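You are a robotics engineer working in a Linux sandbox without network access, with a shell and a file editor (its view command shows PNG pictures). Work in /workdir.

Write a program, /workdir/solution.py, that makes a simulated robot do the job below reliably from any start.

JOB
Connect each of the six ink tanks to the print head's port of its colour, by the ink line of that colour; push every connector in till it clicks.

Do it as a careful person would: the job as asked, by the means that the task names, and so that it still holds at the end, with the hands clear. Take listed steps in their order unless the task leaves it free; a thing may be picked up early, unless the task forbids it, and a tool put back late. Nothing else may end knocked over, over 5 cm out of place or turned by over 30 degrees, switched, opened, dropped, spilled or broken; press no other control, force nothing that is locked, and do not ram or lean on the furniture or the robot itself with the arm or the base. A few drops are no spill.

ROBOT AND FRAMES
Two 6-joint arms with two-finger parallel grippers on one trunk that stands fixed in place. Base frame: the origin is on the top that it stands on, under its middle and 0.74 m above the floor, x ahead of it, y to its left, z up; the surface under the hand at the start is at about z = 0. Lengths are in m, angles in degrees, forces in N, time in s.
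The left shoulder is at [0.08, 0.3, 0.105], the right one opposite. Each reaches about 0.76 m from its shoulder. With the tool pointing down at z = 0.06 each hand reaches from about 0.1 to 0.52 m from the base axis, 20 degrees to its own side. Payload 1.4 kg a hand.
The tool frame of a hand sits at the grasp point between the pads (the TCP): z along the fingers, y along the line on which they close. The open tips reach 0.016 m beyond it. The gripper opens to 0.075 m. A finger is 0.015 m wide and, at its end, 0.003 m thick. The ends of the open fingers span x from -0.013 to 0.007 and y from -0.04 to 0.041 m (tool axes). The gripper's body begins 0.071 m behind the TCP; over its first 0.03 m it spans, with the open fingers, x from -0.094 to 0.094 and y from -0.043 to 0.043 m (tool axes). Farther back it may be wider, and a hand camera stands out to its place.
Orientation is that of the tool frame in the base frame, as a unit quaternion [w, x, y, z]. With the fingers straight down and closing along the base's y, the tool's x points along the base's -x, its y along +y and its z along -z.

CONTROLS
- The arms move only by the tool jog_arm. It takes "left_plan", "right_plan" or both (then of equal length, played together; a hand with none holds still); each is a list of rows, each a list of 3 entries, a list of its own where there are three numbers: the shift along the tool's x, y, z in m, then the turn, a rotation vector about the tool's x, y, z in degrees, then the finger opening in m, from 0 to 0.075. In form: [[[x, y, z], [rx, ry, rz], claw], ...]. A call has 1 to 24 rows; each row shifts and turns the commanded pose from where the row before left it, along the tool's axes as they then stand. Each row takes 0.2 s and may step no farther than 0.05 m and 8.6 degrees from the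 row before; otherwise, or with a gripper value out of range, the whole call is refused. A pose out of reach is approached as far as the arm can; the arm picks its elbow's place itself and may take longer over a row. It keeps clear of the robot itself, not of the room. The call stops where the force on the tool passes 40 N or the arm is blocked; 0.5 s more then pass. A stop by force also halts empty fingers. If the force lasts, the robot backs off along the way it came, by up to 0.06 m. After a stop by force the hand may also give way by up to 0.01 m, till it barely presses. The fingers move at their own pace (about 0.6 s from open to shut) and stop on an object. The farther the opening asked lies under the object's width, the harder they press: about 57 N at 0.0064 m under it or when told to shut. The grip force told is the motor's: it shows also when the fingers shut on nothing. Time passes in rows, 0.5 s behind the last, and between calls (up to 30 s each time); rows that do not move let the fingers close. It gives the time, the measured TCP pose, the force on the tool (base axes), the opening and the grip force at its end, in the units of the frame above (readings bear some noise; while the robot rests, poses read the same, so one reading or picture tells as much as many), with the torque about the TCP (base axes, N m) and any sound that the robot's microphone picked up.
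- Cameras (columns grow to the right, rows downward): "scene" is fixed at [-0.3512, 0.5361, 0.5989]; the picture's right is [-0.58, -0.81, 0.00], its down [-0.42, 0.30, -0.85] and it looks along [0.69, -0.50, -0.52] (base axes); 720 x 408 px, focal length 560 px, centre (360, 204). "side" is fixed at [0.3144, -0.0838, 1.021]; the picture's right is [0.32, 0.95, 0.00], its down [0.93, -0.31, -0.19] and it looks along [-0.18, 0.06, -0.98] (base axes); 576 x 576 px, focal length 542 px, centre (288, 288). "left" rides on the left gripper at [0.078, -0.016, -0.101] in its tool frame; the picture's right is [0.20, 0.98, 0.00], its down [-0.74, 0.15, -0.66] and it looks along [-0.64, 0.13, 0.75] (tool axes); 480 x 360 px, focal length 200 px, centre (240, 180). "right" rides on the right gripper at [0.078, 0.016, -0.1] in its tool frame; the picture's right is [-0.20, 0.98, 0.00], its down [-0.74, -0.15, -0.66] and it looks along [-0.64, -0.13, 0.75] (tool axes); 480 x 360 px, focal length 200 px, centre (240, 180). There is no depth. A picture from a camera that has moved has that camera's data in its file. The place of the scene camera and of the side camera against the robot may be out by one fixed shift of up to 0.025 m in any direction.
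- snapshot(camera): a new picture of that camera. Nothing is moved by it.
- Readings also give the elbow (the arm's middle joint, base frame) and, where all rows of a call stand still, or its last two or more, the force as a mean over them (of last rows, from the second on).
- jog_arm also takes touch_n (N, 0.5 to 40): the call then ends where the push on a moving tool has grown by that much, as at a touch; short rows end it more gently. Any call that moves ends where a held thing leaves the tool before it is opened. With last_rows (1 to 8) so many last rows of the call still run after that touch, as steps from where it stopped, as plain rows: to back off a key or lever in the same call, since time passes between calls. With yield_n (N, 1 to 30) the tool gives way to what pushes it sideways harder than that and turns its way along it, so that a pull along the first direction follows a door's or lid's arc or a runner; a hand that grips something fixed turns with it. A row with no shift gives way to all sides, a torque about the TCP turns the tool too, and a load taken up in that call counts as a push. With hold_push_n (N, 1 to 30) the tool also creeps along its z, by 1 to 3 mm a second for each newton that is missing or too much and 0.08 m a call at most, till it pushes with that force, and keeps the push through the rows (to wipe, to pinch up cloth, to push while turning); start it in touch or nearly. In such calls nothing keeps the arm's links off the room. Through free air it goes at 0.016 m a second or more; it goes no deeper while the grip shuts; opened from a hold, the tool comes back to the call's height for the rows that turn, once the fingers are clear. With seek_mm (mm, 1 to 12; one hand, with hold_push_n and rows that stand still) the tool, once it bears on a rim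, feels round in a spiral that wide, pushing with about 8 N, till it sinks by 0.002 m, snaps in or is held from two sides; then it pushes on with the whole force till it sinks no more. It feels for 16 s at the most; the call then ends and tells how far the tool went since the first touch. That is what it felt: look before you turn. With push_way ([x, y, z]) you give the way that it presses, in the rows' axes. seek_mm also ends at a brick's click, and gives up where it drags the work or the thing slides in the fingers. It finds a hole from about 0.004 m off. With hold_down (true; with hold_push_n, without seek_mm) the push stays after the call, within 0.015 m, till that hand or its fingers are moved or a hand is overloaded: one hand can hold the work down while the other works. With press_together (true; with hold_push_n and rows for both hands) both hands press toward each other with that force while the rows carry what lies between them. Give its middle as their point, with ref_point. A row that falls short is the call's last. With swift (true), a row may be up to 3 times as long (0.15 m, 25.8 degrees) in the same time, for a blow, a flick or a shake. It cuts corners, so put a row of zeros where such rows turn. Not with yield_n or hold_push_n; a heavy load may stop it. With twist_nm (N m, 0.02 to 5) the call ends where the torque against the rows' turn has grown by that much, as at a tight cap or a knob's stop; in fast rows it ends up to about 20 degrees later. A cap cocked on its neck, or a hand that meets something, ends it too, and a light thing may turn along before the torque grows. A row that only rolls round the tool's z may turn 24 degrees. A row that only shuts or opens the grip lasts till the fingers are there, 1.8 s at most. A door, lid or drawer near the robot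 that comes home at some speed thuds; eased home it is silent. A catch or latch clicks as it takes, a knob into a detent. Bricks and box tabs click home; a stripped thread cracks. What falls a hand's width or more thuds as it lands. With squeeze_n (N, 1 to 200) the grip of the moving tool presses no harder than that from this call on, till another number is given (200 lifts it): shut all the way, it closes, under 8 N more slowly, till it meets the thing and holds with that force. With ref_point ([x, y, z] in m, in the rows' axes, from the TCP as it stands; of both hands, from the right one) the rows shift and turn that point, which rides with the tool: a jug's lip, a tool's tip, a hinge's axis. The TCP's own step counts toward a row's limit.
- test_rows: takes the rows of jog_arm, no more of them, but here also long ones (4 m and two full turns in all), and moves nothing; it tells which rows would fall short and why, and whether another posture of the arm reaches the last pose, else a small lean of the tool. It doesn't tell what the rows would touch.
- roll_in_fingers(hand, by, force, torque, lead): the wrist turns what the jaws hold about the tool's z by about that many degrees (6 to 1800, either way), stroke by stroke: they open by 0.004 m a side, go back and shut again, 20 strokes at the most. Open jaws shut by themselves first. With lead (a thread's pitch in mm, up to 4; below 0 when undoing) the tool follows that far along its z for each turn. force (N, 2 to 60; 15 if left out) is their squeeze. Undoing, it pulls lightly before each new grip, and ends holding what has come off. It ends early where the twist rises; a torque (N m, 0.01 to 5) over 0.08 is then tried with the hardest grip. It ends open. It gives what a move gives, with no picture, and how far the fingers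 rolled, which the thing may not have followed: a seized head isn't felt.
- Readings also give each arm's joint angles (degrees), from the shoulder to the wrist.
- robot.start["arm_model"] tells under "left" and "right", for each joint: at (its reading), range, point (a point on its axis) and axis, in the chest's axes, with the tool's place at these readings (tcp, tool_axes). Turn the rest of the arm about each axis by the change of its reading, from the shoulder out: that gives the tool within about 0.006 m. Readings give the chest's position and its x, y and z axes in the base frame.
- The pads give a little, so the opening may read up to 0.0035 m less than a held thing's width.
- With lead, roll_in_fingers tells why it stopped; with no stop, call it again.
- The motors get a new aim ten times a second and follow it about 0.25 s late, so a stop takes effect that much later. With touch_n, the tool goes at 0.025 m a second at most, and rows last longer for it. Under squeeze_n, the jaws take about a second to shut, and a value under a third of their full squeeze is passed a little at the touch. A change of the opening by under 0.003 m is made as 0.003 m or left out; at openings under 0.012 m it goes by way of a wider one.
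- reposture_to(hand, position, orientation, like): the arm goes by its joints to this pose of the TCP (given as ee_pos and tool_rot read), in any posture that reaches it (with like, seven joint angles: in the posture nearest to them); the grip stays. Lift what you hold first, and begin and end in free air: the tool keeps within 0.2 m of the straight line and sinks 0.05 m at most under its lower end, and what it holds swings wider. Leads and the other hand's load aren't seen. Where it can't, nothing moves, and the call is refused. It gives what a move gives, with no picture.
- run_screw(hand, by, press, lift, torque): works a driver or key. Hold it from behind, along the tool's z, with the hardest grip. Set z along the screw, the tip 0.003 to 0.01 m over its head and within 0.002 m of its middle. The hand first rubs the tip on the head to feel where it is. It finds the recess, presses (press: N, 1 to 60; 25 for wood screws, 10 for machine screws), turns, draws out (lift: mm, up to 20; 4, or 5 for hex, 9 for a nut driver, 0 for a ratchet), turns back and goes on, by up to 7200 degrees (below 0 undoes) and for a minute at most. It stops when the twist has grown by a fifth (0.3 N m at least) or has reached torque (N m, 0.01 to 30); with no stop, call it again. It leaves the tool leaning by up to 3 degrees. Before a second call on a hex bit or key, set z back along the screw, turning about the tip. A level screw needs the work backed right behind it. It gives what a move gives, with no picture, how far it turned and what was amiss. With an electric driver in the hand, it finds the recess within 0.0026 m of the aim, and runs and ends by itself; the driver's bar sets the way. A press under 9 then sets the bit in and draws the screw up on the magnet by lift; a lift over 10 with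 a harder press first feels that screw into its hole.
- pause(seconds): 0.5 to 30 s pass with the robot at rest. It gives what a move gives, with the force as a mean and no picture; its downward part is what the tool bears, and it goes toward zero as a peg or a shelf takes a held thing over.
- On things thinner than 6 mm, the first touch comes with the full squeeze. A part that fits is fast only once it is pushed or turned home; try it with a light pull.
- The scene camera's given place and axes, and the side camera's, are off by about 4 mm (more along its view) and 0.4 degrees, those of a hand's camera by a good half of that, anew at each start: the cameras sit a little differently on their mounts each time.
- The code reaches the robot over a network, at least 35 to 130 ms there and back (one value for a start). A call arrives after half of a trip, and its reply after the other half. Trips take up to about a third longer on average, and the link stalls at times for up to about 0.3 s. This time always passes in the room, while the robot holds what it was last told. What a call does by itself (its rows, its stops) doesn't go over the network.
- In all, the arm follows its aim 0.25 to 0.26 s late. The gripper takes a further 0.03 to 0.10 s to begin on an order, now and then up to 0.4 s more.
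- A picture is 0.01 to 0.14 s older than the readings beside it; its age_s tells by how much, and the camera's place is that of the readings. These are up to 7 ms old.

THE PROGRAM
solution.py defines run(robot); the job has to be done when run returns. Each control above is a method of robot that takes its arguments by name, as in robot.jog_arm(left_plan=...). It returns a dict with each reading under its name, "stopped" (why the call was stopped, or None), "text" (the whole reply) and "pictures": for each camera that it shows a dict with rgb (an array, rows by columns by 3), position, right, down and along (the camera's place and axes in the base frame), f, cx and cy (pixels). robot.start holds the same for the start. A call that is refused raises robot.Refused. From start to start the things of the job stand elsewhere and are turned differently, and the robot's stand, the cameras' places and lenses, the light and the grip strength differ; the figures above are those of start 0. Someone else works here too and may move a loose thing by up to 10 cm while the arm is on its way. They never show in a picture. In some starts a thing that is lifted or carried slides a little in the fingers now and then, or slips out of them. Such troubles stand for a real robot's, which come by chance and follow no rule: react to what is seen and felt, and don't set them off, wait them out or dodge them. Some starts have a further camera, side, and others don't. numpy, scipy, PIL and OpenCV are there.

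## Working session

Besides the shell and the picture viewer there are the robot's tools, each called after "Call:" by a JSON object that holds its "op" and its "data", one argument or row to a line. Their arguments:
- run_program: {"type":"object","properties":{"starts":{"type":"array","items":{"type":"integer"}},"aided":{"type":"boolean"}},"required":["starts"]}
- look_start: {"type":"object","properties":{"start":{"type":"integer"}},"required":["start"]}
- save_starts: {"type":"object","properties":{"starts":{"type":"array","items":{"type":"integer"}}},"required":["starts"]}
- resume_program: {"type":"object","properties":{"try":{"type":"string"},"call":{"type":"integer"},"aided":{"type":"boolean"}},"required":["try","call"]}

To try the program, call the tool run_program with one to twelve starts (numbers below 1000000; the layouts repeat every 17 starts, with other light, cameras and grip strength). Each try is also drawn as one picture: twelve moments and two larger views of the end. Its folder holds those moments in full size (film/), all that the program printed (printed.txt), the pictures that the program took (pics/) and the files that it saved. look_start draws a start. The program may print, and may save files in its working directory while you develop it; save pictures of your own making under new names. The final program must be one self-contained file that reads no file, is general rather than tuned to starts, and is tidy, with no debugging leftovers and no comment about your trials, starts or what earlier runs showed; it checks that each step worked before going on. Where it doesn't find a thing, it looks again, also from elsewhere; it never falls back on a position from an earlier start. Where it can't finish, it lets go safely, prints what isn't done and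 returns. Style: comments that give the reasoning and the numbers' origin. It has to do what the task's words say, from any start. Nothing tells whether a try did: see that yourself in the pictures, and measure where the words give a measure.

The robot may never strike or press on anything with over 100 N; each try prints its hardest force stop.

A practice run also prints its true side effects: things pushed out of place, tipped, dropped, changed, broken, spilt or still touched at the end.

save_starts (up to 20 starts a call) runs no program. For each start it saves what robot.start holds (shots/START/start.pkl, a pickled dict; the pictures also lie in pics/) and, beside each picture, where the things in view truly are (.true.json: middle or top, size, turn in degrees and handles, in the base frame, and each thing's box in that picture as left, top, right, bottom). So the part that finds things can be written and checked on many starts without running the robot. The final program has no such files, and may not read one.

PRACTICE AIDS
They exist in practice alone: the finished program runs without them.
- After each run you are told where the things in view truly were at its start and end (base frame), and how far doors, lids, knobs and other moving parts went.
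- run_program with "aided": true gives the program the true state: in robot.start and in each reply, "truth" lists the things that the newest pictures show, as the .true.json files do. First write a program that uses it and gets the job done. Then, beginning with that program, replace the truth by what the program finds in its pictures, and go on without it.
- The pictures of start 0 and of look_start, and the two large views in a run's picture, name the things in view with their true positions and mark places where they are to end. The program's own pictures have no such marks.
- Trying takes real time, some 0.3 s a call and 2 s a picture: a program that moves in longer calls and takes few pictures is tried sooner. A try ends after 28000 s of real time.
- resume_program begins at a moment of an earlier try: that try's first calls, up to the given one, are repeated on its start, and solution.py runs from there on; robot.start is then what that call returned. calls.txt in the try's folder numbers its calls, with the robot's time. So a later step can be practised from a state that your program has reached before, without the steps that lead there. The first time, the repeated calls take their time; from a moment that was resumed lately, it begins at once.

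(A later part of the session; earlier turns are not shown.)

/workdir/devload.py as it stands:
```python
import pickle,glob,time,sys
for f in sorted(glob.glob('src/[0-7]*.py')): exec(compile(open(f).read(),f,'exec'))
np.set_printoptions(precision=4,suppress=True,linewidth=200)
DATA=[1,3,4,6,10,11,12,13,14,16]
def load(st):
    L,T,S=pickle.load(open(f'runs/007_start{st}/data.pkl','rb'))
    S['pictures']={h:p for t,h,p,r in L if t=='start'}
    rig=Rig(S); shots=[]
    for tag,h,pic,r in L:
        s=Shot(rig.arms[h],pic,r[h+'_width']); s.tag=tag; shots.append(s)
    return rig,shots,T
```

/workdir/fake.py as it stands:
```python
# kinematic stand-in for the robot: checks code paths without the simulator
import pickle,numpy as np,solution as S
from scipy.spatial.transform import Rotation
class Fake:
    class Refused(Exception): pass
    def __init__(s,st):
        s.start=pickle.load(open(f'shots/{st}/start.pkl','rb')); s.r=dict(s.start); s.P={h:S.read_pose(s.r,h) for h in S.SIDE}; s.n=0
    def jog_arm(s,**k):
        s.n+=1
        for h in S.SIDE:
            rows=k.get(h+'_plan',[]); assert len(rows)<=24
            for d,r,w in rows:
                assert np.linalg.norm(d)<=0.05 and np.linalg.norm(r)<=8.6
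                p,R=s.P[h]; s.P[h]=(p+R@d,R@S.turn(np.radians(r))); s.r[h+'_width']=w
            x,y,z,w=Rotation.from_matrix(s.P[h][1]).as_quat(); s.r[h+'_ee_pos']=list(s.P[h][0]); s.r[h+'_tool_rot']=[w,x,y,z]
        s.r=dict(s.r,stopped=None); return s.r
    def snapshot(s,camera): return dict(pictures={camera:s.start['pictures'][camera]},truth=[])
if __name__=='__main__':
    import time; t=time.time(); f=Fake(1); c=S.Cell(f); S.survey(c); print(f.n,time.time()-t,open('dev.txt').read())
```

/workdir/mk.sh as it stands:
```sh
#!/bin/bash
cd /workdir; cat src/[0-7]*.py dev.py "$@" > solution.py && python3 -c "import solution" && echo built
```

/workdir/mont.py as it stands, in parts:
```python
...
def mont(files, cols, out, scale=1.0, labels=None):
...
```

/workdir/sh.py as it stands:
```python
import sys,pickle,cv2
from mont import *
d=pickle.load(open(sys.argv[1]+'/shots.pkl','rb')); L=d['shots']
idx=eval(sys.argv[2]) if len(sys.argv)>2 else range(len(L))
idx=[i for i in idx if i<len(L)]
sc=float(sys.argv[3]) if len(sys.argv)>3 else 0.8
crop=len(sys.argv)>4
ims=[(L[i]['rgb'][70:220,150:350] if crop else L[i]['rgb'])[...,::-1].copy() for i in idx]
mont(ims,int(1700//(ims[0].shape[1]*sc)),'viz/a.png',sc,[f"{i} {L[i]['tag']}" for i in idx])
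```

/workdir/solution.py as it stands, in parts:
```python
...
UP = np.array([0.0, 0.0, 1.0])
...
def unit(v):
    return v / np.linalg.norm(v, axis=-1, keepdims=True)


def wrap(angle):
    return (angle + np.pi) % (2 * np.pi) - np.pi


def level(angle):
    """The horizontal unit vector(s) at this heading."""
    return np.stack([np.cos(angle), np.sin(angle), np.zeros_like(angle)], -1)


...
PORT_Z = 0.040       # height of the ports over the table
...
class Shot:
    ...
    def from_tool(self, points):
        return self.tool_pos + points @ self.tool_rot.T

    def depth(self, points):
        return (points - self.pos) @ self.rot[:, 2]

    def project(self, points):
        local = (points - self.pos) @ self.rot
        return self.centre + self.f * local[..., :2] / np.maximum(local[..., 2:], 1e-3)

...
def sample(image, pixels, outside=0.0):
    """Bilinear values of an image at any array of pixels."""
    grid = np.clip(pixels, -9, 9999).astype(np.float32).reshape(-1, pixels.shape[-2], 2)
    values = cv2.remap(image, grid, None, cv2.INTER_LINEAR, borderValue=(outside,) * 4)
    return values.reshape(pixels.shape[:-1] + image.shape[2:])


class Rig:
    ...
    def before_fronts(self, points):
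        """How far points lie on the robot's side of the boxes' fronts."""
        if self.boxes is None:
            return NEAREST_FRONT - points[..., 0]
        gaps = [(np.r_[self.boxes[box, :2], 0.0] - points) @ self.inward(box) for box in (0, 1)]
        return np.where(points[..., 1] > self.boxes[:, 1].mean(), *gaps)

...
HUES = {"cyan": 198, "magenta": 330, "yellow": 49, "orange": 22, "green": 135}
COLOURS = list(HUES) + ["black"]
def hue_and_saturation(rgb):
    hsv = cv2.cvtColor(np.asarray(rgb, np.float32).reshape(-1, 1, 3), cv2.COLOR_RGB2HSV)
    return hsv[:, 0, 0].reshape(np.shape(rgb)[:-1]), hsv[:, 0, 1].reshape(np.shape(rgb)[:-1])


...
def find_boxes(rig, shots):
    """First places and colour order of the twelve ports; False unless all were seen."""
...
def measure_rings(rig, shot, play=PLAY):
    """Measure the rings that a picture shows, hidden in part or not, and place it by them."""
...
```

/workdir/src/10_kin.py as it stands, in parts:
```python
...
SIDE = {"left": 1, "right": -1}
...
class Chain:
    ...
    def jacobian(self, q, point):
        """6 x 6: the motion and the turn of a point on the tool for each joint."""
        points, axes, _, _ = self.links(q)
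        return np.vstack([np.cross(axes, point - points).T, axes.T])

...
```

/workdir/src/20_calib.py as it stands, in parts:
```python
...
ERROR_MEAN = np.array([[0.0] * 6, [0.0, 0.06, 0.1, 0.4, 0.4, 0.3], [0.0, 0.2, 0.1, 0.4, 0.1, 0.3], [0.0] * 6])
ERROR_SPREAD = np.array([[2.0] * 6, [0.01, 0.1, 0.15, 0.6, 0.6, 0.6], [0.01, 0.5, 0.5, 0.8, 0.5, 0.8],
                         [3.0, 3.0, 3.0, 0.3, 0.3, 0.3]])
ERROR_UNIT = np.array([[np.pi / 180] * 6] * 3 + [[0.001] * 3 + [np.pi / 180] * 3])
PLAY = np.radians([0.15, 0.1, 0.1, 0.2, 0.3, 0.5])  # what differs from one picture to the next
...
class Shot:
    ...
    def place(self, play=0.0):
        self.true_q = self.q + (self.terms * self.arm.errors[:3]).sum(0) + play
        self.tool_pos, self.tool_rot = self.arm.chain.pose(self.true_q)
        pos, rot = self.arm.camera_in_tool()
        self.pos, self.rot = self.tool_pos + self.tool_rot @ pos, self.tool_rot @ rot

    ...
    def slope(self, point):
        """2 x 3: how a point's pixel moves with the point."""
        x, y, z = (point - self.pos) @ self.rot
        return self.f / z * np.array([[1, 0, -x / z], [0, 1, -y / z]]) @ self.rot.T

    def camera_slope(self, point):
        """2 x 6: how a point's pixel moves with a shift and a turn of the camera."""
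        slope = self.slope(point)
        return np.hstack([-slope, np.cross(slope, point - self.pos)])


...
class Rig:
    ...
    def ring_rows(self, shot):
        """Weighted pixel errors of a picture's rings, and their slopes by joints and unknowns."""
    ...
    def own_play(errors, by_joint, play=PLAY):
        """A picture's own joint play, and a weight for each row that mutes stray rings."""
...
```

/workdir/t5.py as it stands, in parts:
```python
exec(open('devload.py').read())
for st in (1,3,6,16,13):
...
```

View /workdir/viz/a.png

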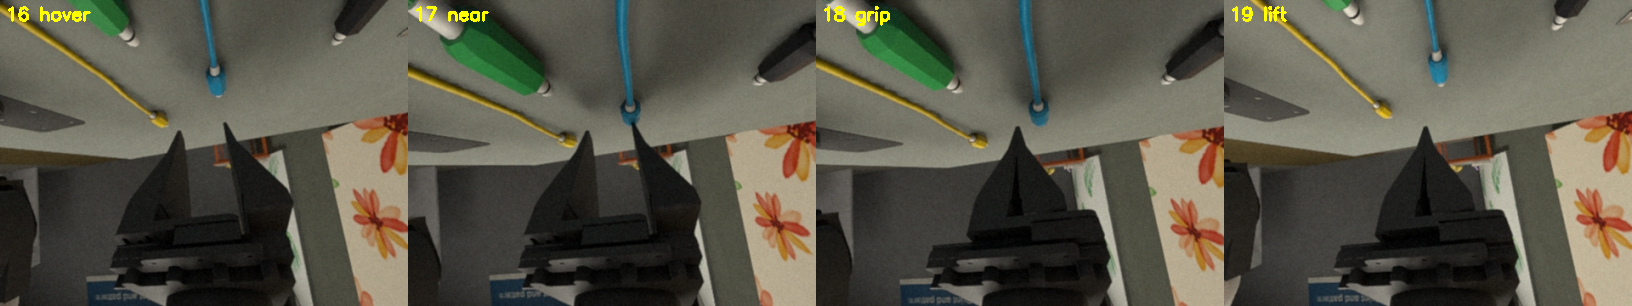

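```bash
cd /workdir
cat > src/40_connectors.py <<'E'
# --------------------------------------------------------------------------- seeing the connectors

# A connector is round about its axis. Its parts from the hose to the tip, each as
# (along the axis from the middle, radius) in mm; measured in close pictures.
INK, WHITE = 1, 2
PARTS = [(INK, [(-34, 2.2), (-25, 2.2)]), (WHITE, [(-25, 3.3), (-17, 3.9)]),
         (INK, [(-17, 5.6), (-14, 7.8), (11.5, 7.8), (13, 6.6)]), (WHITE, [(13, 3.6), (22.5, 3.6), (25, 1.8)])]
LYING_Z = 0.0075  # height of a lying connector's axis
TIP = 0.025       # from a connector's middle to its tip
CIRCLE = level(np.arange(16) * np.pi / 8)
OUTLINES = [np.concatenate([CIRCLE * radius + UP * along for along, radius in part]) / 1000 for _, part in PARTS]


def ramp(values, low, high):
    return np.clip((values - low) / (high - low), 0, 1)


class TableView:
    """A picture sorted into ink colours and white, judged against the grey of the table."""

    def __init__(self, rig, shot):
        self.shot = shot
        height, width = shot.rgb.shape[:2]
        rays = shot.rays(np.stack(np.meshgrid(np.arange(width), np.arange(height)), -1))
        self.depth = (shot.pos[2] - LYING_Z) / np.maximum(-rays[..., 2], 1e-3)
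        self.spots = shot.pos + rays * self.depth[..., None]
        self.clear = self.beside_fingers()
        self.on_table = (self.clear & (rig.before_fronts(self.spots) > 0) & (self.spots[..., 0] > 0)
                         & (np.abs(self.spots[..., 1]) < 0.7) & (self.depth < 0.5))
        bare = self.on_table & (rig.before_fronts(self.spots) > 0.05)
        grey = np.median(shot.rgb[bare if bare.sum() > 2000 else self.clear], 0)
        self.relative = (shot.rgb / np.maximum(grey, 1)).astype(np.float32)
        self.hue, self.saturation = hue_and_saturation(self.relative)
        self.white = ramp(self.relative.min(2), 1.0, 1.4)

    def beside_fingers(self):
        """Pixels that the hand's own fingers and body leave free."""
        shot = self.shot
        free = np.ones(shot.rgb.shape[:2], np.uint8)
        for side in (1, -1):
            corners = (FINGER_CORNERS + [0, shot.opening / 2, 0]) * [1, side, 1]
            cv2.fillConvexPoly(free, cv2.convexHull(shot.project(shot.from_tool(corners)).astype(np.int32)), 0)
        free[int(0.68 * len(free)):] = 0
        return cv2.erode(free, np.ones((5, 5), np.uint8)) > 0

    def ink(self, colour):
        """From 0 to 1: how much each pixel shows this ink's colour."""
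        brightest = self.relative.max(2)
        if colour == "black":
            return ramp(brightest, 0.9, 0.45) * ramp(brightest * self.saturation, 0.3, 0.18)
        off = np.abs((self.hue - HUES[colour] + 180) % 360 - 180)
        tolerance = 14 if colour in ("orange", "yellow") else 30
        return ramp(self.saturation, 0.15, 0.65) * ramp(off, tolerance + 4, tolerance - 4) * ramp(brightest, 0.25, 0.45)


FINGER_CORNERS = np.array([[0.007, 0, 0.016], [-0.013, 0, 0.016], [0.007, 0.003, 0.016], [0.004, 0.012, -0.02],
                           [0.004, 0.036, -0.06], [0.004, 0, -0.06], [-0.09, 0, -0.06], [-0.09, 0.036, -0.06]])


class Matcher:
    """Scores connector poses against evidence for ink and for white in a window of a picture."""

    def __init__(self, shot, evidence, middle):
        self.shot = shot
        reach = 0.05 * shot.f / max(shot.depth(middle), 0.05)
        self.zoom = np.clip(90 / reach, 1, 4)
        self.corner = shot.project(middle) - reach
        size = int(2 * reach * self.zoom)
        grid = np.stack(np.meshgrid(np.arange(size), np.arange(size)), -1) / self.zoom + self.corner
        self.evidence = [sample(layer.astype(np.float32), grid) for layer in evidence]

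    def draw(self, middle, axis):
        across = unit(np.cross(axis, UP + [1e-3, 0, 0]))
        frame = np.array([across, np.cross(axis, across), axis])
        labels = np.zeros(self.evidence[0].shape, np.uint8)
        eye = (self.shot.pos - middle) @ axis * 1000
        for i in np.argsort([-np.abs(np.clip(eye, part[0][0], part[-1][0]) - eye) for _, part in PARTS]):
            pixels = (self.shot.project(middle + OUTLINES[i] @ frame) - self.corner) * self.zoom
            hull = cv2.convexHull(np.round(np.clip(pixels, -2000, 2000) * 16).astype(np.int32))
            cv2.fillConvexPoly(labels, hull, PARTS[i][0], cv2.LINE_8, 4)
        return labels

    def sums(self, middle, axis):
        """For ink and for white: the evidence inside the drawn connector, and the area, in pixels."""
        labels = self.draw(middle, axis)
        masks = [labels == label for label in (INK, WHITE)]
        return np.array([[layer[mask].sum(), mask.sum()] for layer, mask in zip(self.evidence, masks)]) / self.zoom**2

    def score(self, middle, axis):
        return self.sums(middle, axis)[:, 0].sum()


def climb(score, start, steps, halvings=3):
    """Pattern search: the values near start with the highest score."""
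    best, top, steps = np.array(start, float), score(np.array(start, float)), np.array(steps, float)
    for _ in range(halvings + 1):
        for _ in range(8):
            before = top
            for move in np.vstack([steps, -steps]):
                tried = score(best + move)
                if tried > top:
                    best, top = best + move, tried
            if top == before:
                break
        steps = steps / 2
    return best, top


class Sighting:
    """A lying connector as one picture shows it."""

    def __init__(self, shot, colour, middle, heading, fit, lead):
        self.shot, self.colour, self.middle, self.heading = shot, colour, middle, heading
        self.fit = fit    # share of the drawn ink and white that the picture bears out
        self.lead = lead  # by how much it fits better than the other way round


def fit_lying(view, colour, ink, spot, heading=None):
    """The best-fitting lying connector near a spot, at about the given heading or at any."""
    shot = view.shot
    matcher = Matcher(shot, [(ink - 0.5) * view.clear, (view.white - 0.35) * view.clear], spot)

    def score(values):
        return matcher.score(np.r_[values[:2], LYING_Z], level(values[2]))

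    def refine(xy, heading):
        along, across = level(heading)[:2], level(heading + np.pi / 2)[:2]
        return climb(score, np.r_[xy, heading], [[*0.004 * along, 0], [*0.002 * across, 0], [0, 0, 0.16]])

    if heading is None:
        heading = max(np.arange(12) * np.pi / 6, key=lambda angle: score(np.r_[spot[:2], angle]))
        best, top = refine(spot[:2], heading)
        turned, turned_top = refine(best[:2] - 0.004 * level(best[2])[:2], best[2] + np.pi)
        if turned_top > top:
            best, top, turned_top = turned, turned_top, top
    else:
        best, top = refine(spot[:2], heading)
        turned_top = top
    middle = np.r_[best[:2], LYING_Z]
    (ink_sum, ink_area), (white_sum, white_area) = matcher.sums(middle, level(best[2]))
    fit = np.array([ink_sum / max(ink_area, 1) + 0.5, white_sum / max(white_area, 1) + 0.35])
    return Sighting(shot, colour, middle, wrap(best[2]), fit, (top - turned_top) / max(ink_area, 1))


def sightings(view, colours=COLOURS):
    """Every lying connector of these colours in a picture."""
    found = []
    for colour in colours:
        ink = view.ink(colour)
        solid = ((ink > 0.5) & view.clear).astype(np.uint8)
        # Only a connector's body is as thick as this; a hose has under a third of its radius.
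        radius = (cv2.distanceTransform(solid, cv2.DIST_L2, 5) - 0.5) * view.depth / view.shot.f
        count, blobs = cv2.connectedComponents(((radius > 0.0045) & view.on_table).astype(np.uint8))
        for blob in range(1, count):
            inside = blobs == blob
            spots = view.spots[inside]
            if radius[inside].max() < 0.013 and np.ptp(spots, axis=0).max() < 0.08:
                found.append(fit_lying(view, colour, ink, spots.mean(0)))
    return found
E
cat > t6.py <<'E'
exec(open('devload.py').read())
from mont import mont
def overlay(shot,found,scale=2):
    im=cv2.resize(shot.rgb[...,::-1],None,fx=scale,fy=scale,interpolation=cv2.INTER_CUBIC)
    for s in found:
        axis=level(s.heading); across=unit(np.cross(axis,UP)); fr=np.array([across,np.cross(axis,across),axis])
        for o in OUTLINES[1:]:
            px=(shot.project(s.middle+o@fr)+0.5)*scale-0.5
            cv2.polylines(im,[cv2.convexHull(np.round(px*16).astype(np.int32))],True,(0,0,255),1,cv2.LINE_AA,4)
        p=shot.project(s.middle+0.035*axis)*scale
        cv2.putText(im,'%s %d %d %d'%(s.colour[0],s.fit[0]*100,s.fit[1]*100,s.lead*100),(int(p[0])-30,int(p[1])-8),0,0.45,(255,255,255),1)
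    return im
if __name__=='__main__':
    st=int(sys.argv[1]); rig,shots,T=load(st); find_boxes(rig,[s for s in shots if not s.tag.startswith('pre')])
    ims=[]
    for i in eval(sys.argv[2]):
        s=shots[i]; measure_rings(rig,s); t=time.time(); v=TableView(rig,s); f=sightings(v); print(i,len(f),'%.2fs'%(time.time()-t))
        im=overlay(s,f); e=cv2.resize(v.clear.astype(np.uint8),None,fx=2,fy=2); im[cv2.morphologyEx(e,cv2.MORPH_GRADIENT,np.ones((2,2)))>0]=(0,255,0); ims.append(im[:500])
    mont(ims,2,'viz/a.png',1)
E
python3 t6.py 1 "[2,3,5,9,11,14]"
```

```text
2 4 0.21s
3 5 0.24s
5 10 0.38s
9 5 0.24s
11 4 0.21s
14 6 0.29s
```

View /workdir/viz/a.png

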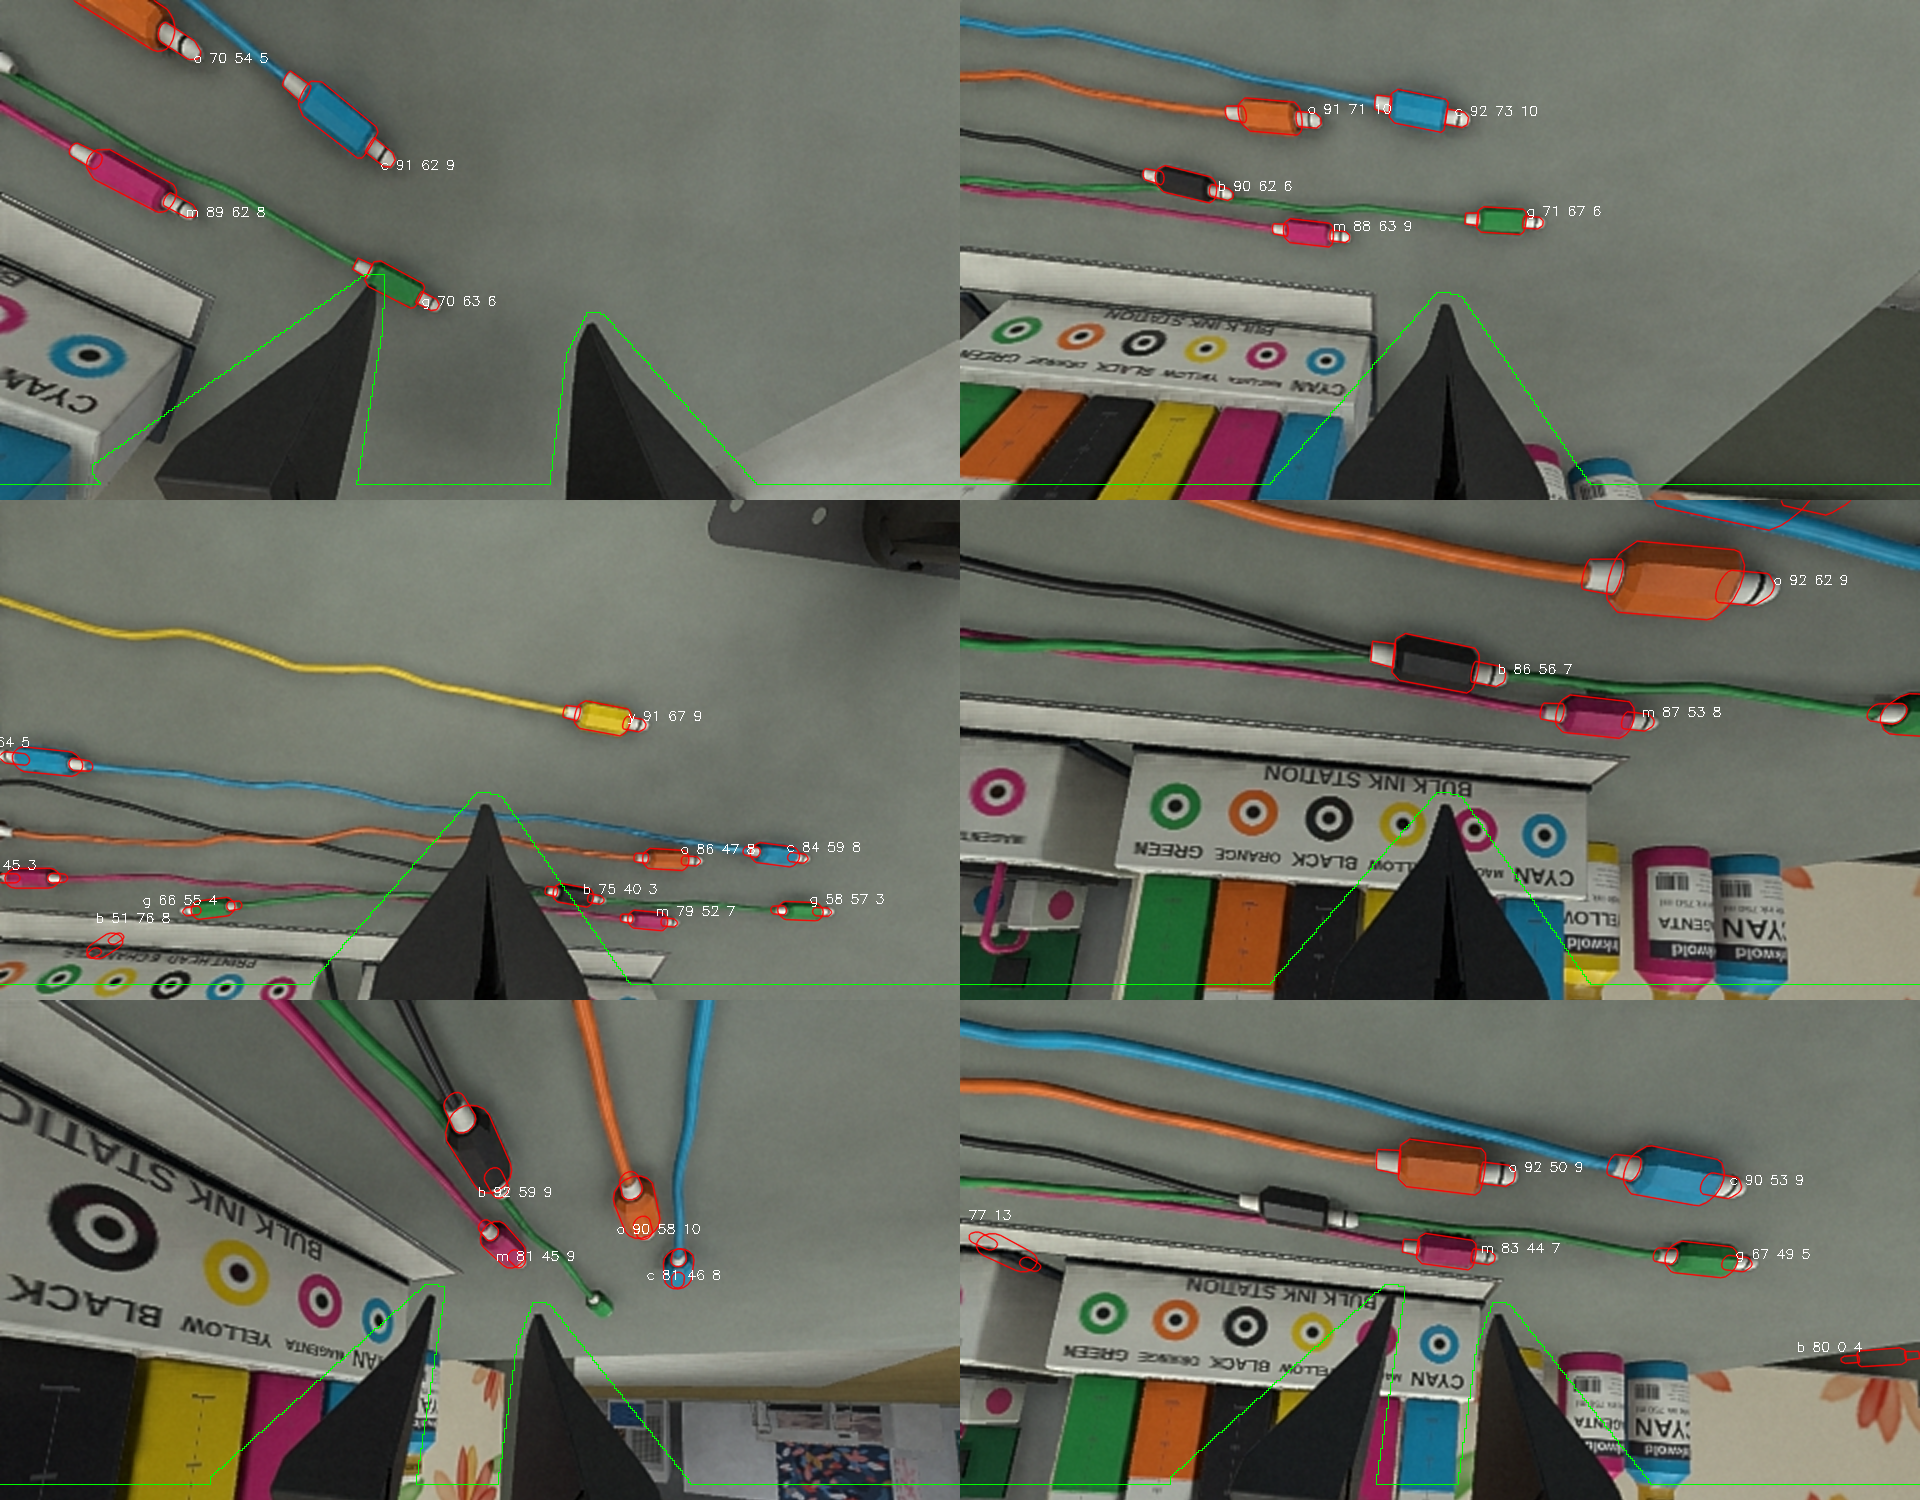

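```bash
cd /workdir && cat > t7.py <<'E'
exec(open('devload.py').read())
out={}
for st in DATA:
    rig,shots,T=load(st); find_boxes(rig,[s for s in shots if not s.tag.startswith('pre')])
    for s in shots: measure_rings(rig,s)
    res=[]
    for i,s in enumerate(shots):
        if s.tag=='start': continue
        v=TableView(rig,s)
        for f in sightings(v):
            c=[t for t in T if t['name'].startswith(f.colour)]
            t=min(c,key=lambda t:np.linalg.norm(np.array(t['centre'])-f.middle)) if c else None
            d=np.linalg.norm(np.array(t['centre'])-f.middle) if t else 9
            m=Matcher(s,[v.relative[...,k] for k in range(3)],f.middle); lab=m.draw(f.middle,level(f.heading)); k=np.ones((int(2*m.zoom)+1,)*2,np.uint8)
            px=lambda l: np.stack([e[cv2.erode((lab==l).astype(np.uint8),k)>0] for e in m.evidence],-1)
            res.append(dict(i=i,hand=s.arm.hand,colour=f.colour,middle=f.middle,heading=f.heading,fit=f.fit,lead=f.lead,d=d,t=t,depth=s.depth(f.middle),ink=px(1)[::7],white=px(2)[::3],inside=s.inside(s.project(f.middle),25)))
    out[st]=res
pickle.dump(out,open('viz/t7.pkl','wb'))
E
time python3 t7.py; cat > t8.py <<'E'
exec(open('devload.py').read())
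out=pickle.load(open('viz/t7.pkl','rb'))
for c in COLOURS:
    R=[r for st in out for r in out[st] if r['colour']==c and r['d']<0.03 and r['inside'] and len(r['ink'])>10]
    if not R: continue
    P=np.concatenate([r['ink'] for r in R]); h,s=hue_and_saturation(P); h=(h-HUES.get(c,0)+180)%360-180+HUES.get(c,0)
    q=[2,10,50,90,98]
    print(c,len(R),'hue',np.percentile(h,q).round(0),'sat',np.percentile(s,q).round(2),'max',np.percentile(P.max(1),q).round(2),'min',np.percentile(P.min(1),q).round(2))
W=np.array([np.median(r['white'].min(1)) for st in out for r in out[st] if r['d']<0.03 and len(r['white'])>5]); print('white',np.percentile(W,[2,10,50,90,98]))
for st in out:
    for h in SIDE:
        E=np.array([r['middle']-r['t']['centre'] for r in out[st] if r['d']<0.03 and r['hand']==h and r['inside'] and r['depth']<0.25])*1000
        print(st,h,len(E),'mean',E.mean(0)[:2].round(1),'sd',E.std(0)[:2].round(1),end=' | ')
    print()
E
python3 t8.py
```

```text
cyan 157 hue [199. 200. 202. 204. 206.] sat [0.46 0.6  0.73 0.81 0.84] max [0.69 0.94 1.45 1.65 1.79] min [0.16 0.22 0.38 0.57 0.77]
yellow 105 hue [44. 46. 49. 52. 57.] sat [0.48 0.59 0.77 0.89 0.93] max [0.66 1.08 1.56 1.8  1.9 ] min [0.07 0.15 0.34 0.65 0.82]
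orange 179 hue [15. 17. 20. 22. 23.] sat [0.48 0.6  0.72 0.8  0.84] max [0.78 1.01 1.55 1.76 1.84] min [0.14 0.23 0.42 0.63 0.77]
green 108 hue [125. 132. 136. 139. 140.] sat [0.3  0.44 0.57 0.65 0.69] max [0.47 0.67 1.04 1.2  1.27] min [0.18 0.28 0.44 0.59 0.7 ]
black 184 hue [-140. -114.  -69.   22.   84.] sat [0.02 0.04 0.07 0.12 0.24] max [0.16 0.22 0.41 0.58 0.66] min [0.14 0.2  0.38 0.54 0.62]
white [0.     1.1645 1.4741 1.6283 1.7229]
1 left 28 mean [-4.9  4.5] sd [1.8 2.3] | 1 right 22 mean [0.6 4.3] sd [1.5 3.6] | 
3 left 22 mean [-14.1   6.2] sd [1.7 2.5] | 3 right 27 mean [-0.8  7.5] sd [3.9 4.1] | 
4 left 16 mean [15.4 -3.3] sd [1.4 2.3] | 4 right 26 mean [14.5 -3.2] sd [1.  1.9] | 
6 left 18 mean [3.5 5. ] sd [2.3 3.3] | 6 right 20 mean [12.8  2.4] sd [2.7 3.6] | 
10 left 29 mean [-8.   0.8] sd [3.5 3.9] | 10 right 27 mean [-4.8 -3. ] sd [2.7 5.1] | 
11 left 18 mean [15.2 -4.5] sd [3.2 3.5] | 11 right 22 mean [ 6.7 -3.7] sd [1.4 1.1] | 
12 left 18 mean [-2.7  2.8] sd [3.4 3.6] | 12 right 19 mean [1.2 4.9] sd [3.2 2.5] | 
13 left 24 mean [10.5 -9.6] sd [1.9 2.3] | 13 right 27 mean [-3.5 -8.1] sd [1.9 3.2] | 
14 left 16 mean [-3.8 -3.1] sd [2.  2.5] | 14 right 22 mean [-13.7  -3.5] sd [4.  3.6] | 
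16 left 18 mean [ 1.2 -2.1] sd [1.6 1.5] | 16 right 29 mean [-7.7  0.2] sd [1.5 2.1] | 
real	1m17.063s
user	1m10.186s
sys	0m2.426s
```

```bash
cd /workdir && cat > t9.py <<'E'
exec(open('devload.py').read())
out=pickle.load(open('viz/t7.pkl','rb'))
def solve(rig,shots,obs,P,fixed,rounds=5,extra=0.0):
    arms=list(rig.arms.values()); n=len(P); N=54+2*n+6
    mean, spread = np.tile((ERROR_MEAN * ERROR_UNIT).ravel(), 2), np.tile((ERROR_SPREAD * ERROR_UNIT).ravel(), 2)
    for _ in range(rounds):
        now=np.concatenate([a.errors.ravel() for a in arms])
        H=np.diag(np.r_[spread**-2.,np.ones(6),np.full(2*n,1e6/0.3**2 if fixed else 1.),np.ones(6)]); g=np.r_[(mean-now)/spread**2,np.zeros(N-48)]; chi=[[],[]]
        for i,s in enumerate(shots):
            s.place(); E=[];Jq=[];R=[]
            if s.rings:
                e,j,r=rig.ring_rows(s); E.append(e);Jq.append(j);R.append(np.c_[r,np.zeros((len(e),N-54))])
            nr=len(s.rings)*2
            first=24*(s.arm.hand=='right'); J=s.arm.chain.jacobian(s.true_q,s.pos); mount=np.kron(np.eye(2),s.tool_rot)
            for k,px in obs.get(i,[]):
                p=P[k]; w=1/0.8; bc=w*s.camera_slope(p); row=np.zeros((2,N))
                row[:,first:first+18]=np.hstack([bc@J*t for t in s.terms]); row[:,first+18:first+24]=bc@mount; row[:,54+2*k:56+2*k]=w*s.slope(p)[:,:2]
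                E.append(w*(px-s.project(p)));Jq.append(bc@J);R.append(row)
            if not E: continue
            E=np.concatenate(E);Jq=np.vstack(Jq);R=np.vstack(R)
            f,w=rig.own_play(E,Jq); res=E-Jq@f; chi[0]+=list(res[:nr]); chi[1]+=list(res[nr:])
            E,Jq,R=E*w,Jq*w[:,None],R*w[:,None]; I=np.linalg.inv(np.eye(len(E))+(Jq*PLAY**2)@Jq.T); H+=R.T@I@R; g+=R.T@I@E
        d=np.linalg.solve(H,g)
        for a,c in zip(arms,d[:48].reshape(2,4,6)): a.errors=a.errors+c
        rig.boxes=rig.boxes+d[48:54].reshape(2,3); P[:,:2]+=d[54:54+2*n].reshape(-1,2)
    return [np.median(np.abs(c))*1.48 for c in chi],np.sqrt(np.diag(np.linalg.inv(H)))
ALL=[]
for st in DATA:
    rig,shots,T=load(st); find_boxes(rig,[s for s in shots if not s.tag.startswith('pre')])
    for s in shots: measure_rings(rig,s)
    keys=[];obs={}
    for r in out[st]:
        if r['d']<0.03 and r['inside'] and r['fit'][0]>0.6 and r['fit'][1]>0.4:
            c=tuple(r['t']['centre'])
            if c not in keys: keys.append(c)
            obs.setdefault(r['i'],[]).append((keys.index(c),shots[r['i']].project(r['middle'])))
    P0=np.array(keys); P0[:,2]=np.where(P0[:,2]<0.0085,0.0075,P0[:,2]); b0=rig.boxes.copy()
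    P=P0.copy(); chi,sd=solve(rig,shots,obs,P,False); b1=rig.boxes.copy()
    print(st,'free chi',np.round(chi,2),'err',((P-P0).mean(0)*1e3)[:2].round(1),'sd',((P-P0).std(0)*1e3)[:2].round(1),'pred sd',(sd[48:50]*1e3).round(1),end=' ')
    P=P0.copy(); chi,sd=solve(rig,shots,obs,P,True); print('| fixed chi',np.round(chi,2),'box err rings',((b0-rig.boxes)[0]*1e3).round(1),'free',((b1-rig.boxes)[0]*1e3).round(1))
    ALL+=[a.errors/ERROR_UNIT for a in rig.arms.values()]
ALL=np.array(ALL); print(ALL.mean(0).round(2)); print(ALL.std(0).round(2))
E
python3 t9.py
```

```text
1 free chi [0.31 0.3 ] err [-2.   4.6] sd [3.7 1. ] pred sd [0.8 1.1] | fixed chi [0.37 0.4 ] box err rings [-4.2  6.4 13.7] free [-3.6  6.6 13. ]
3 free chi [0.3  0.32] err [-6.6  7.3] sd [7.2 2.5] pred sd [0.8 1.1] | fixed chi [0.37 0.57] box err rings [-12.5  10.5  20.4] free [-11.5  11.3  23.1]
4 free chi [0.3  0.28] err [14.4 -2.3] sd [0.4 0.4] pred sd [0.8 1.2] | fixed chi [0.54 0.94] box err rings [13.7 -1.4 -0.1] free [13.1 -0.8  0.6]
6 free chi [0.27 0.35] err [8.  4.8] sd [5.5 1.1] pred sd [0.8 1.2] | fixed chi [0.37 0.63] box err rings [ 5.6  7.5 13.2] free [ 4.4  8.7 18.2]
10 free chi [0.34 0.38] err [-6.   0.9] sd [3.  0.7] pred sd [0.7 1. ] | fixed chi [0.4  0.58] box err rings [-7.7  3.  10.9] free [-6.9  2.7 10.6]
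11 free chi [0.2  0.34] err [11.9 -3.8] sd [4.3 1.3] pred sd [0.9 1.2] | fixed chi [0.37 0.8 ] box err rings [ 11.5  -6.7 -16.2] free [ 12.9  -6.6 -17. ]
12 free chi [0.31 0.3 ] err [1.6 4.7] sd [6.1 1.9] pred sd [0.9 1.4] | fixed chi [0.38 0.62] box err rings [-1.7  6.  11.5] free [-2.8  7.9 20.6]
13 free chi [0.28 0.26] err [ 3.4 -8.8] sd [6.3 1.6] pred sd [0.9 1.2] | fixed chi [0.37 0.41] box err rings [  7.2 -13.5 -24.9] free [  6.7 -12.6 -21.2]
14 free chi [0.27 0.33] err [-8.5 -2.5] sd [4.  1.4] pred sd [0.7 1. ] | fixed chi [0.33 0.55] box err rings [ -6.1  -5.6 -15.5] free [ -5.6  -5.3 -13.5]
16 free chi [0.27 0.29] err [-2.9 -1.4] sd [4.4 1.4] pred sd [0.8 1.1] | fixed chi [0.35 0.37] box err rings [ -1.6  -3.9 -14.6] free [ -0.8  -4.2 -13.7]
[[-0.09 -0.52 -0.29 -0.12 -0.15  0.91]
 [ 0.    0.07  0.07  0.22  0.34  0.3 ]
 [ 0.    0.18  0.08  0.03 -0.11  0.3 ]
 [ 1.17  0.09 -0.83  0.04 -0.12  0.02]]
[[0.92 1.32 1.17 1.84 1.42 2.21]
 [0.   0.13 0.11 0.26 0.16 0.  ]
 [0.   0.11 0.07 0.16 0.21 0.  ]
 [3.35 1.94 5.71 0.19 0.17 0.08]]
```

```bash
cd /workdir
python3 - <<'E'
s=open('/workdir/t9.py').read()
s=s.replace("P=P0.copy(); chi,sd=solve(rig,shots,obs,P,True); print('| fixed chi',np.round(chi,2),'box err rings',((b0-rig.boxes)[0]*1e3).round(1),'free',((b1-rig.boxes)[0]*1e3).round(1))","print((b1-b0).ravel().round(4)); SD=sd[:24].reshape(4,6)/ERROR_UNIT")
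s=s.replace("out=pickle","ERROR_MEAN[1:3]=0; ERROR_SPREAD[1]=[.01,.3,.3,1.5,1.5,1.5]; ERROR_SPREAD[2]=[.01,1,1,1,1,1]; ERROR_SPREAD[3,:3]=4\nout=pickle")
s+="print(SD.round(2))\n"
exec(s)
E
cat > t10.py <<'E'
exec(open('devload.py').read())
out=pickle.load(open('viz/t7.pkl','rb'))
# mean picture of close connectors in the plane through the axis facing the camera
acc=[]
for st in DATA[:8]:
    rig,shots,T=load(st); find_boxes(rig,[s for s in shots if not s.tag.startswith('pre')])
    for s in shots: measure_rings(rig,s)
    for r in out[st]:
        s=shots[r['i']]; ax=level(r['heading']); v=unit(r['middle']-s.pos)
        if r['colour']=='cyan' or r['colour']=='magenta' or r['colour']=='orange':
          if r['fit'][0]>0.8 and r['inside'] and r['depth']<0.15 and abs(v@ax)<0.2:
            b=unit(np.cross(v,ax)); g=np.stack(np.meshgrid(np.arange(-40,32,0.1),np.arange(-12,12,0.1)),-1)/1000
            tv=TableView(rig,s); px=s.project(r['middle']+g[...,:1]*ax+g[...,1:]*b)
            acc.append(np.dstack([sample(np.ptp(tv.relative,axis=2),px),sample(tv.relative.min(2),px)]))
print(len(acc)); A=np.mean(acc,0)
ss=np.arange(-40,32,0.1); bb=np.arange(-12,12,0.1)
print('min along axis',[(round(ss[i]),round(float(A[110:130,i,1].mean()),2)) for i in range(100,720,10)])
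for s0 in (-30,-23,-19,-16,-10,0,8,12,16,22):
    i=np.searchsorted(ss,s0); k=0 if s0<-25 or -17<s0<13 else 1; p=A[:,i-5:i+5,k].mean(1); th=(p[100:140].mean()+(p[:10].mean()+p[-10:].mean())/2)/2; w=bb[p>th]; print(s0,round(w.min(),1),round(w.max(),1),end=' | ')
im=np.vstack([A[...,0]/A[...,0].max(),A[...,1]/A[...,1].max()]); cv2.imwrite('viz/a.png',(im*255).astype(np.uint8))
E
python3 t10.py
```

```text
1 free chi [0.32 0.3 ] err [-1.8  4.6] sd [3.7 1. ] pred sd [0.8 1.1] [ 0.0009  0.0002 -0.0007  0.0009  0.0001  0.0003]
3 free chi [0.28 0.31] err [-6.4  7.2] sd [7.2 2.4] pred sd [0.9 1.1] [0.0013 0.0007 0.0028 0.0017 0.0007 0.0003]
4 free chi [0.31 0.27] err [14.4 -2.3] sd [0.4 0.4] pred sd [0.9 1.2] [-0.0005  0.0006  0.0015 -0.      0.0004  0.0014]
6 free chi [0.28 0.4 ] err [7.9 5.7] sd [6.  1.2] pred sd [0.8 1.2] [-0.0015  0.0024  0.0064  0.0004  0.0022  0.0063]
10 free chi [0.35 0.38] err [-6.   0.6] sd [3.  0.7] pred sd [0.8 1.1] [ 0.0009 -0.0007 -0.0002  0.0006 -0.0009 -0.0011]
11 free chi [0.25 0.35] err [11.8 -3.6] sd [4.1 1.3] pred sd [1.  1.2] [ 0.0012  0.0003 -0.0009  0.0015  0.0005  0.0016]
12 free chi [0.3  0.34] err [1.6 4.4] sd [6.3 1.9] pred sd [0.9 1.5] [-0.0012  0.0018  0.01    0.0018  0.0019  0.0087]
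13 free chi [0.28 0.25] err [ 3.3 -8.8] sd [6.3 1.6] pred sd [0.9 1.2] [-0.0006  0.0009  0.0041  0.0006  0.0008  0.0026]
14 free chi [0.24 0.34] err [-8.4 -2.4] sd [4.  1.3] pred sd [0.8 1. ] [0.0006 0.0003 0.0018 0.0013 0.0003 0.0016]
16 free chi [0.26 0.28] err [-2.9 -1.4] sd [4.3 1.4] pred sd [0.9 1.1] [ 0.0008 -0.0003  0.0007  0.0008 -0.0003 -0.0011]
[[ 0.03 -0.22  0.07 -0.24 -0.14  0.86]
 [ 0.    0.06  0.02  0.19  0.25  0.  ]
 [ 0.   -0.05  0.02  0.06 -0.15  0.  ]
 [ 1.22 -0.11 -0.74 -0.01 -0.14  0.02]]
[[1.16 0.36 0.51 1.76 1.46 2.33]
 [0.   0.03 0.08 0.21 0.37 0.  ]
 [0.   0.12 0.13 0.08 0.16 0.  ]
 [2.57 1.55 2.54 0.2  0.11 0.06]]
[[0.18 0.92 1.13 0.23 0.15 0.34]
 [0.01 0.04 0.18 0.4  1.23 1.5 ]
 [0.01 0.9  0.91 0.16 0.3  1.  ]
 [0.71 0.94 1.24 0.12 0.18 0.29]]
19
min along axis [(-30, 0.49), (-29, 0.49), (-28, 0.5), (-27, 0.53), (-26, 0.8), (-25, 1.34), (-24, 1.52), (-23, 1.53), (-22, 1.53), (-21, 1.51), (-20, 1.48), (-19, 1.46), (-18, 1.36), (-17, 0.89), (-16, 0.38), (-15, 0.29), (-14, 0.4), (-13, 0.49), (-12, 0.51), (-11, 0.51), (-10, 0.5), (-9, 0.5), (-8, 0.5), (-7, 0.5), (-6, 0.5), (-5, 0.49), (-4, 0.49), (-3, 0.49), (-2, 0.49), (-1, 0.49), (0, 0.49), (1, 0.49), (2, 0.48), (3, 0.49), (4, 0.49), (5, 0.48), (6, 0.48), (7, 0.48), (8, 0.48), (9, 0.48), (10, 0.47), (11, 0.46), (12, 0.49), (13, 0.64), (14, 1.04), (15, 1.35), (16, 1.33), (17, 1.36), (18, 1.4), (19, 1.31), (20, 1.04), (21, 0.8), (22, 1.2), (23, 1.49), (24, 1.45), (25, 1.45), (26, 1.23), (27, 0.94), (28, 0.71), (29, 0.72), (30, 0.73), (31, 0.72)]
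-30 -1.9 2.1 | -23 -1.8 3.0 | -19 -1.8 3.3 | -16 -5.6 6.1 | -10 -7.3 7.8 | 0 -7.3 7.8 | 8 -7.4 7.8 | 12 -6.5 6.8 | 16 -1.9 3.3 | 22 -1.8 3.4 | 
```

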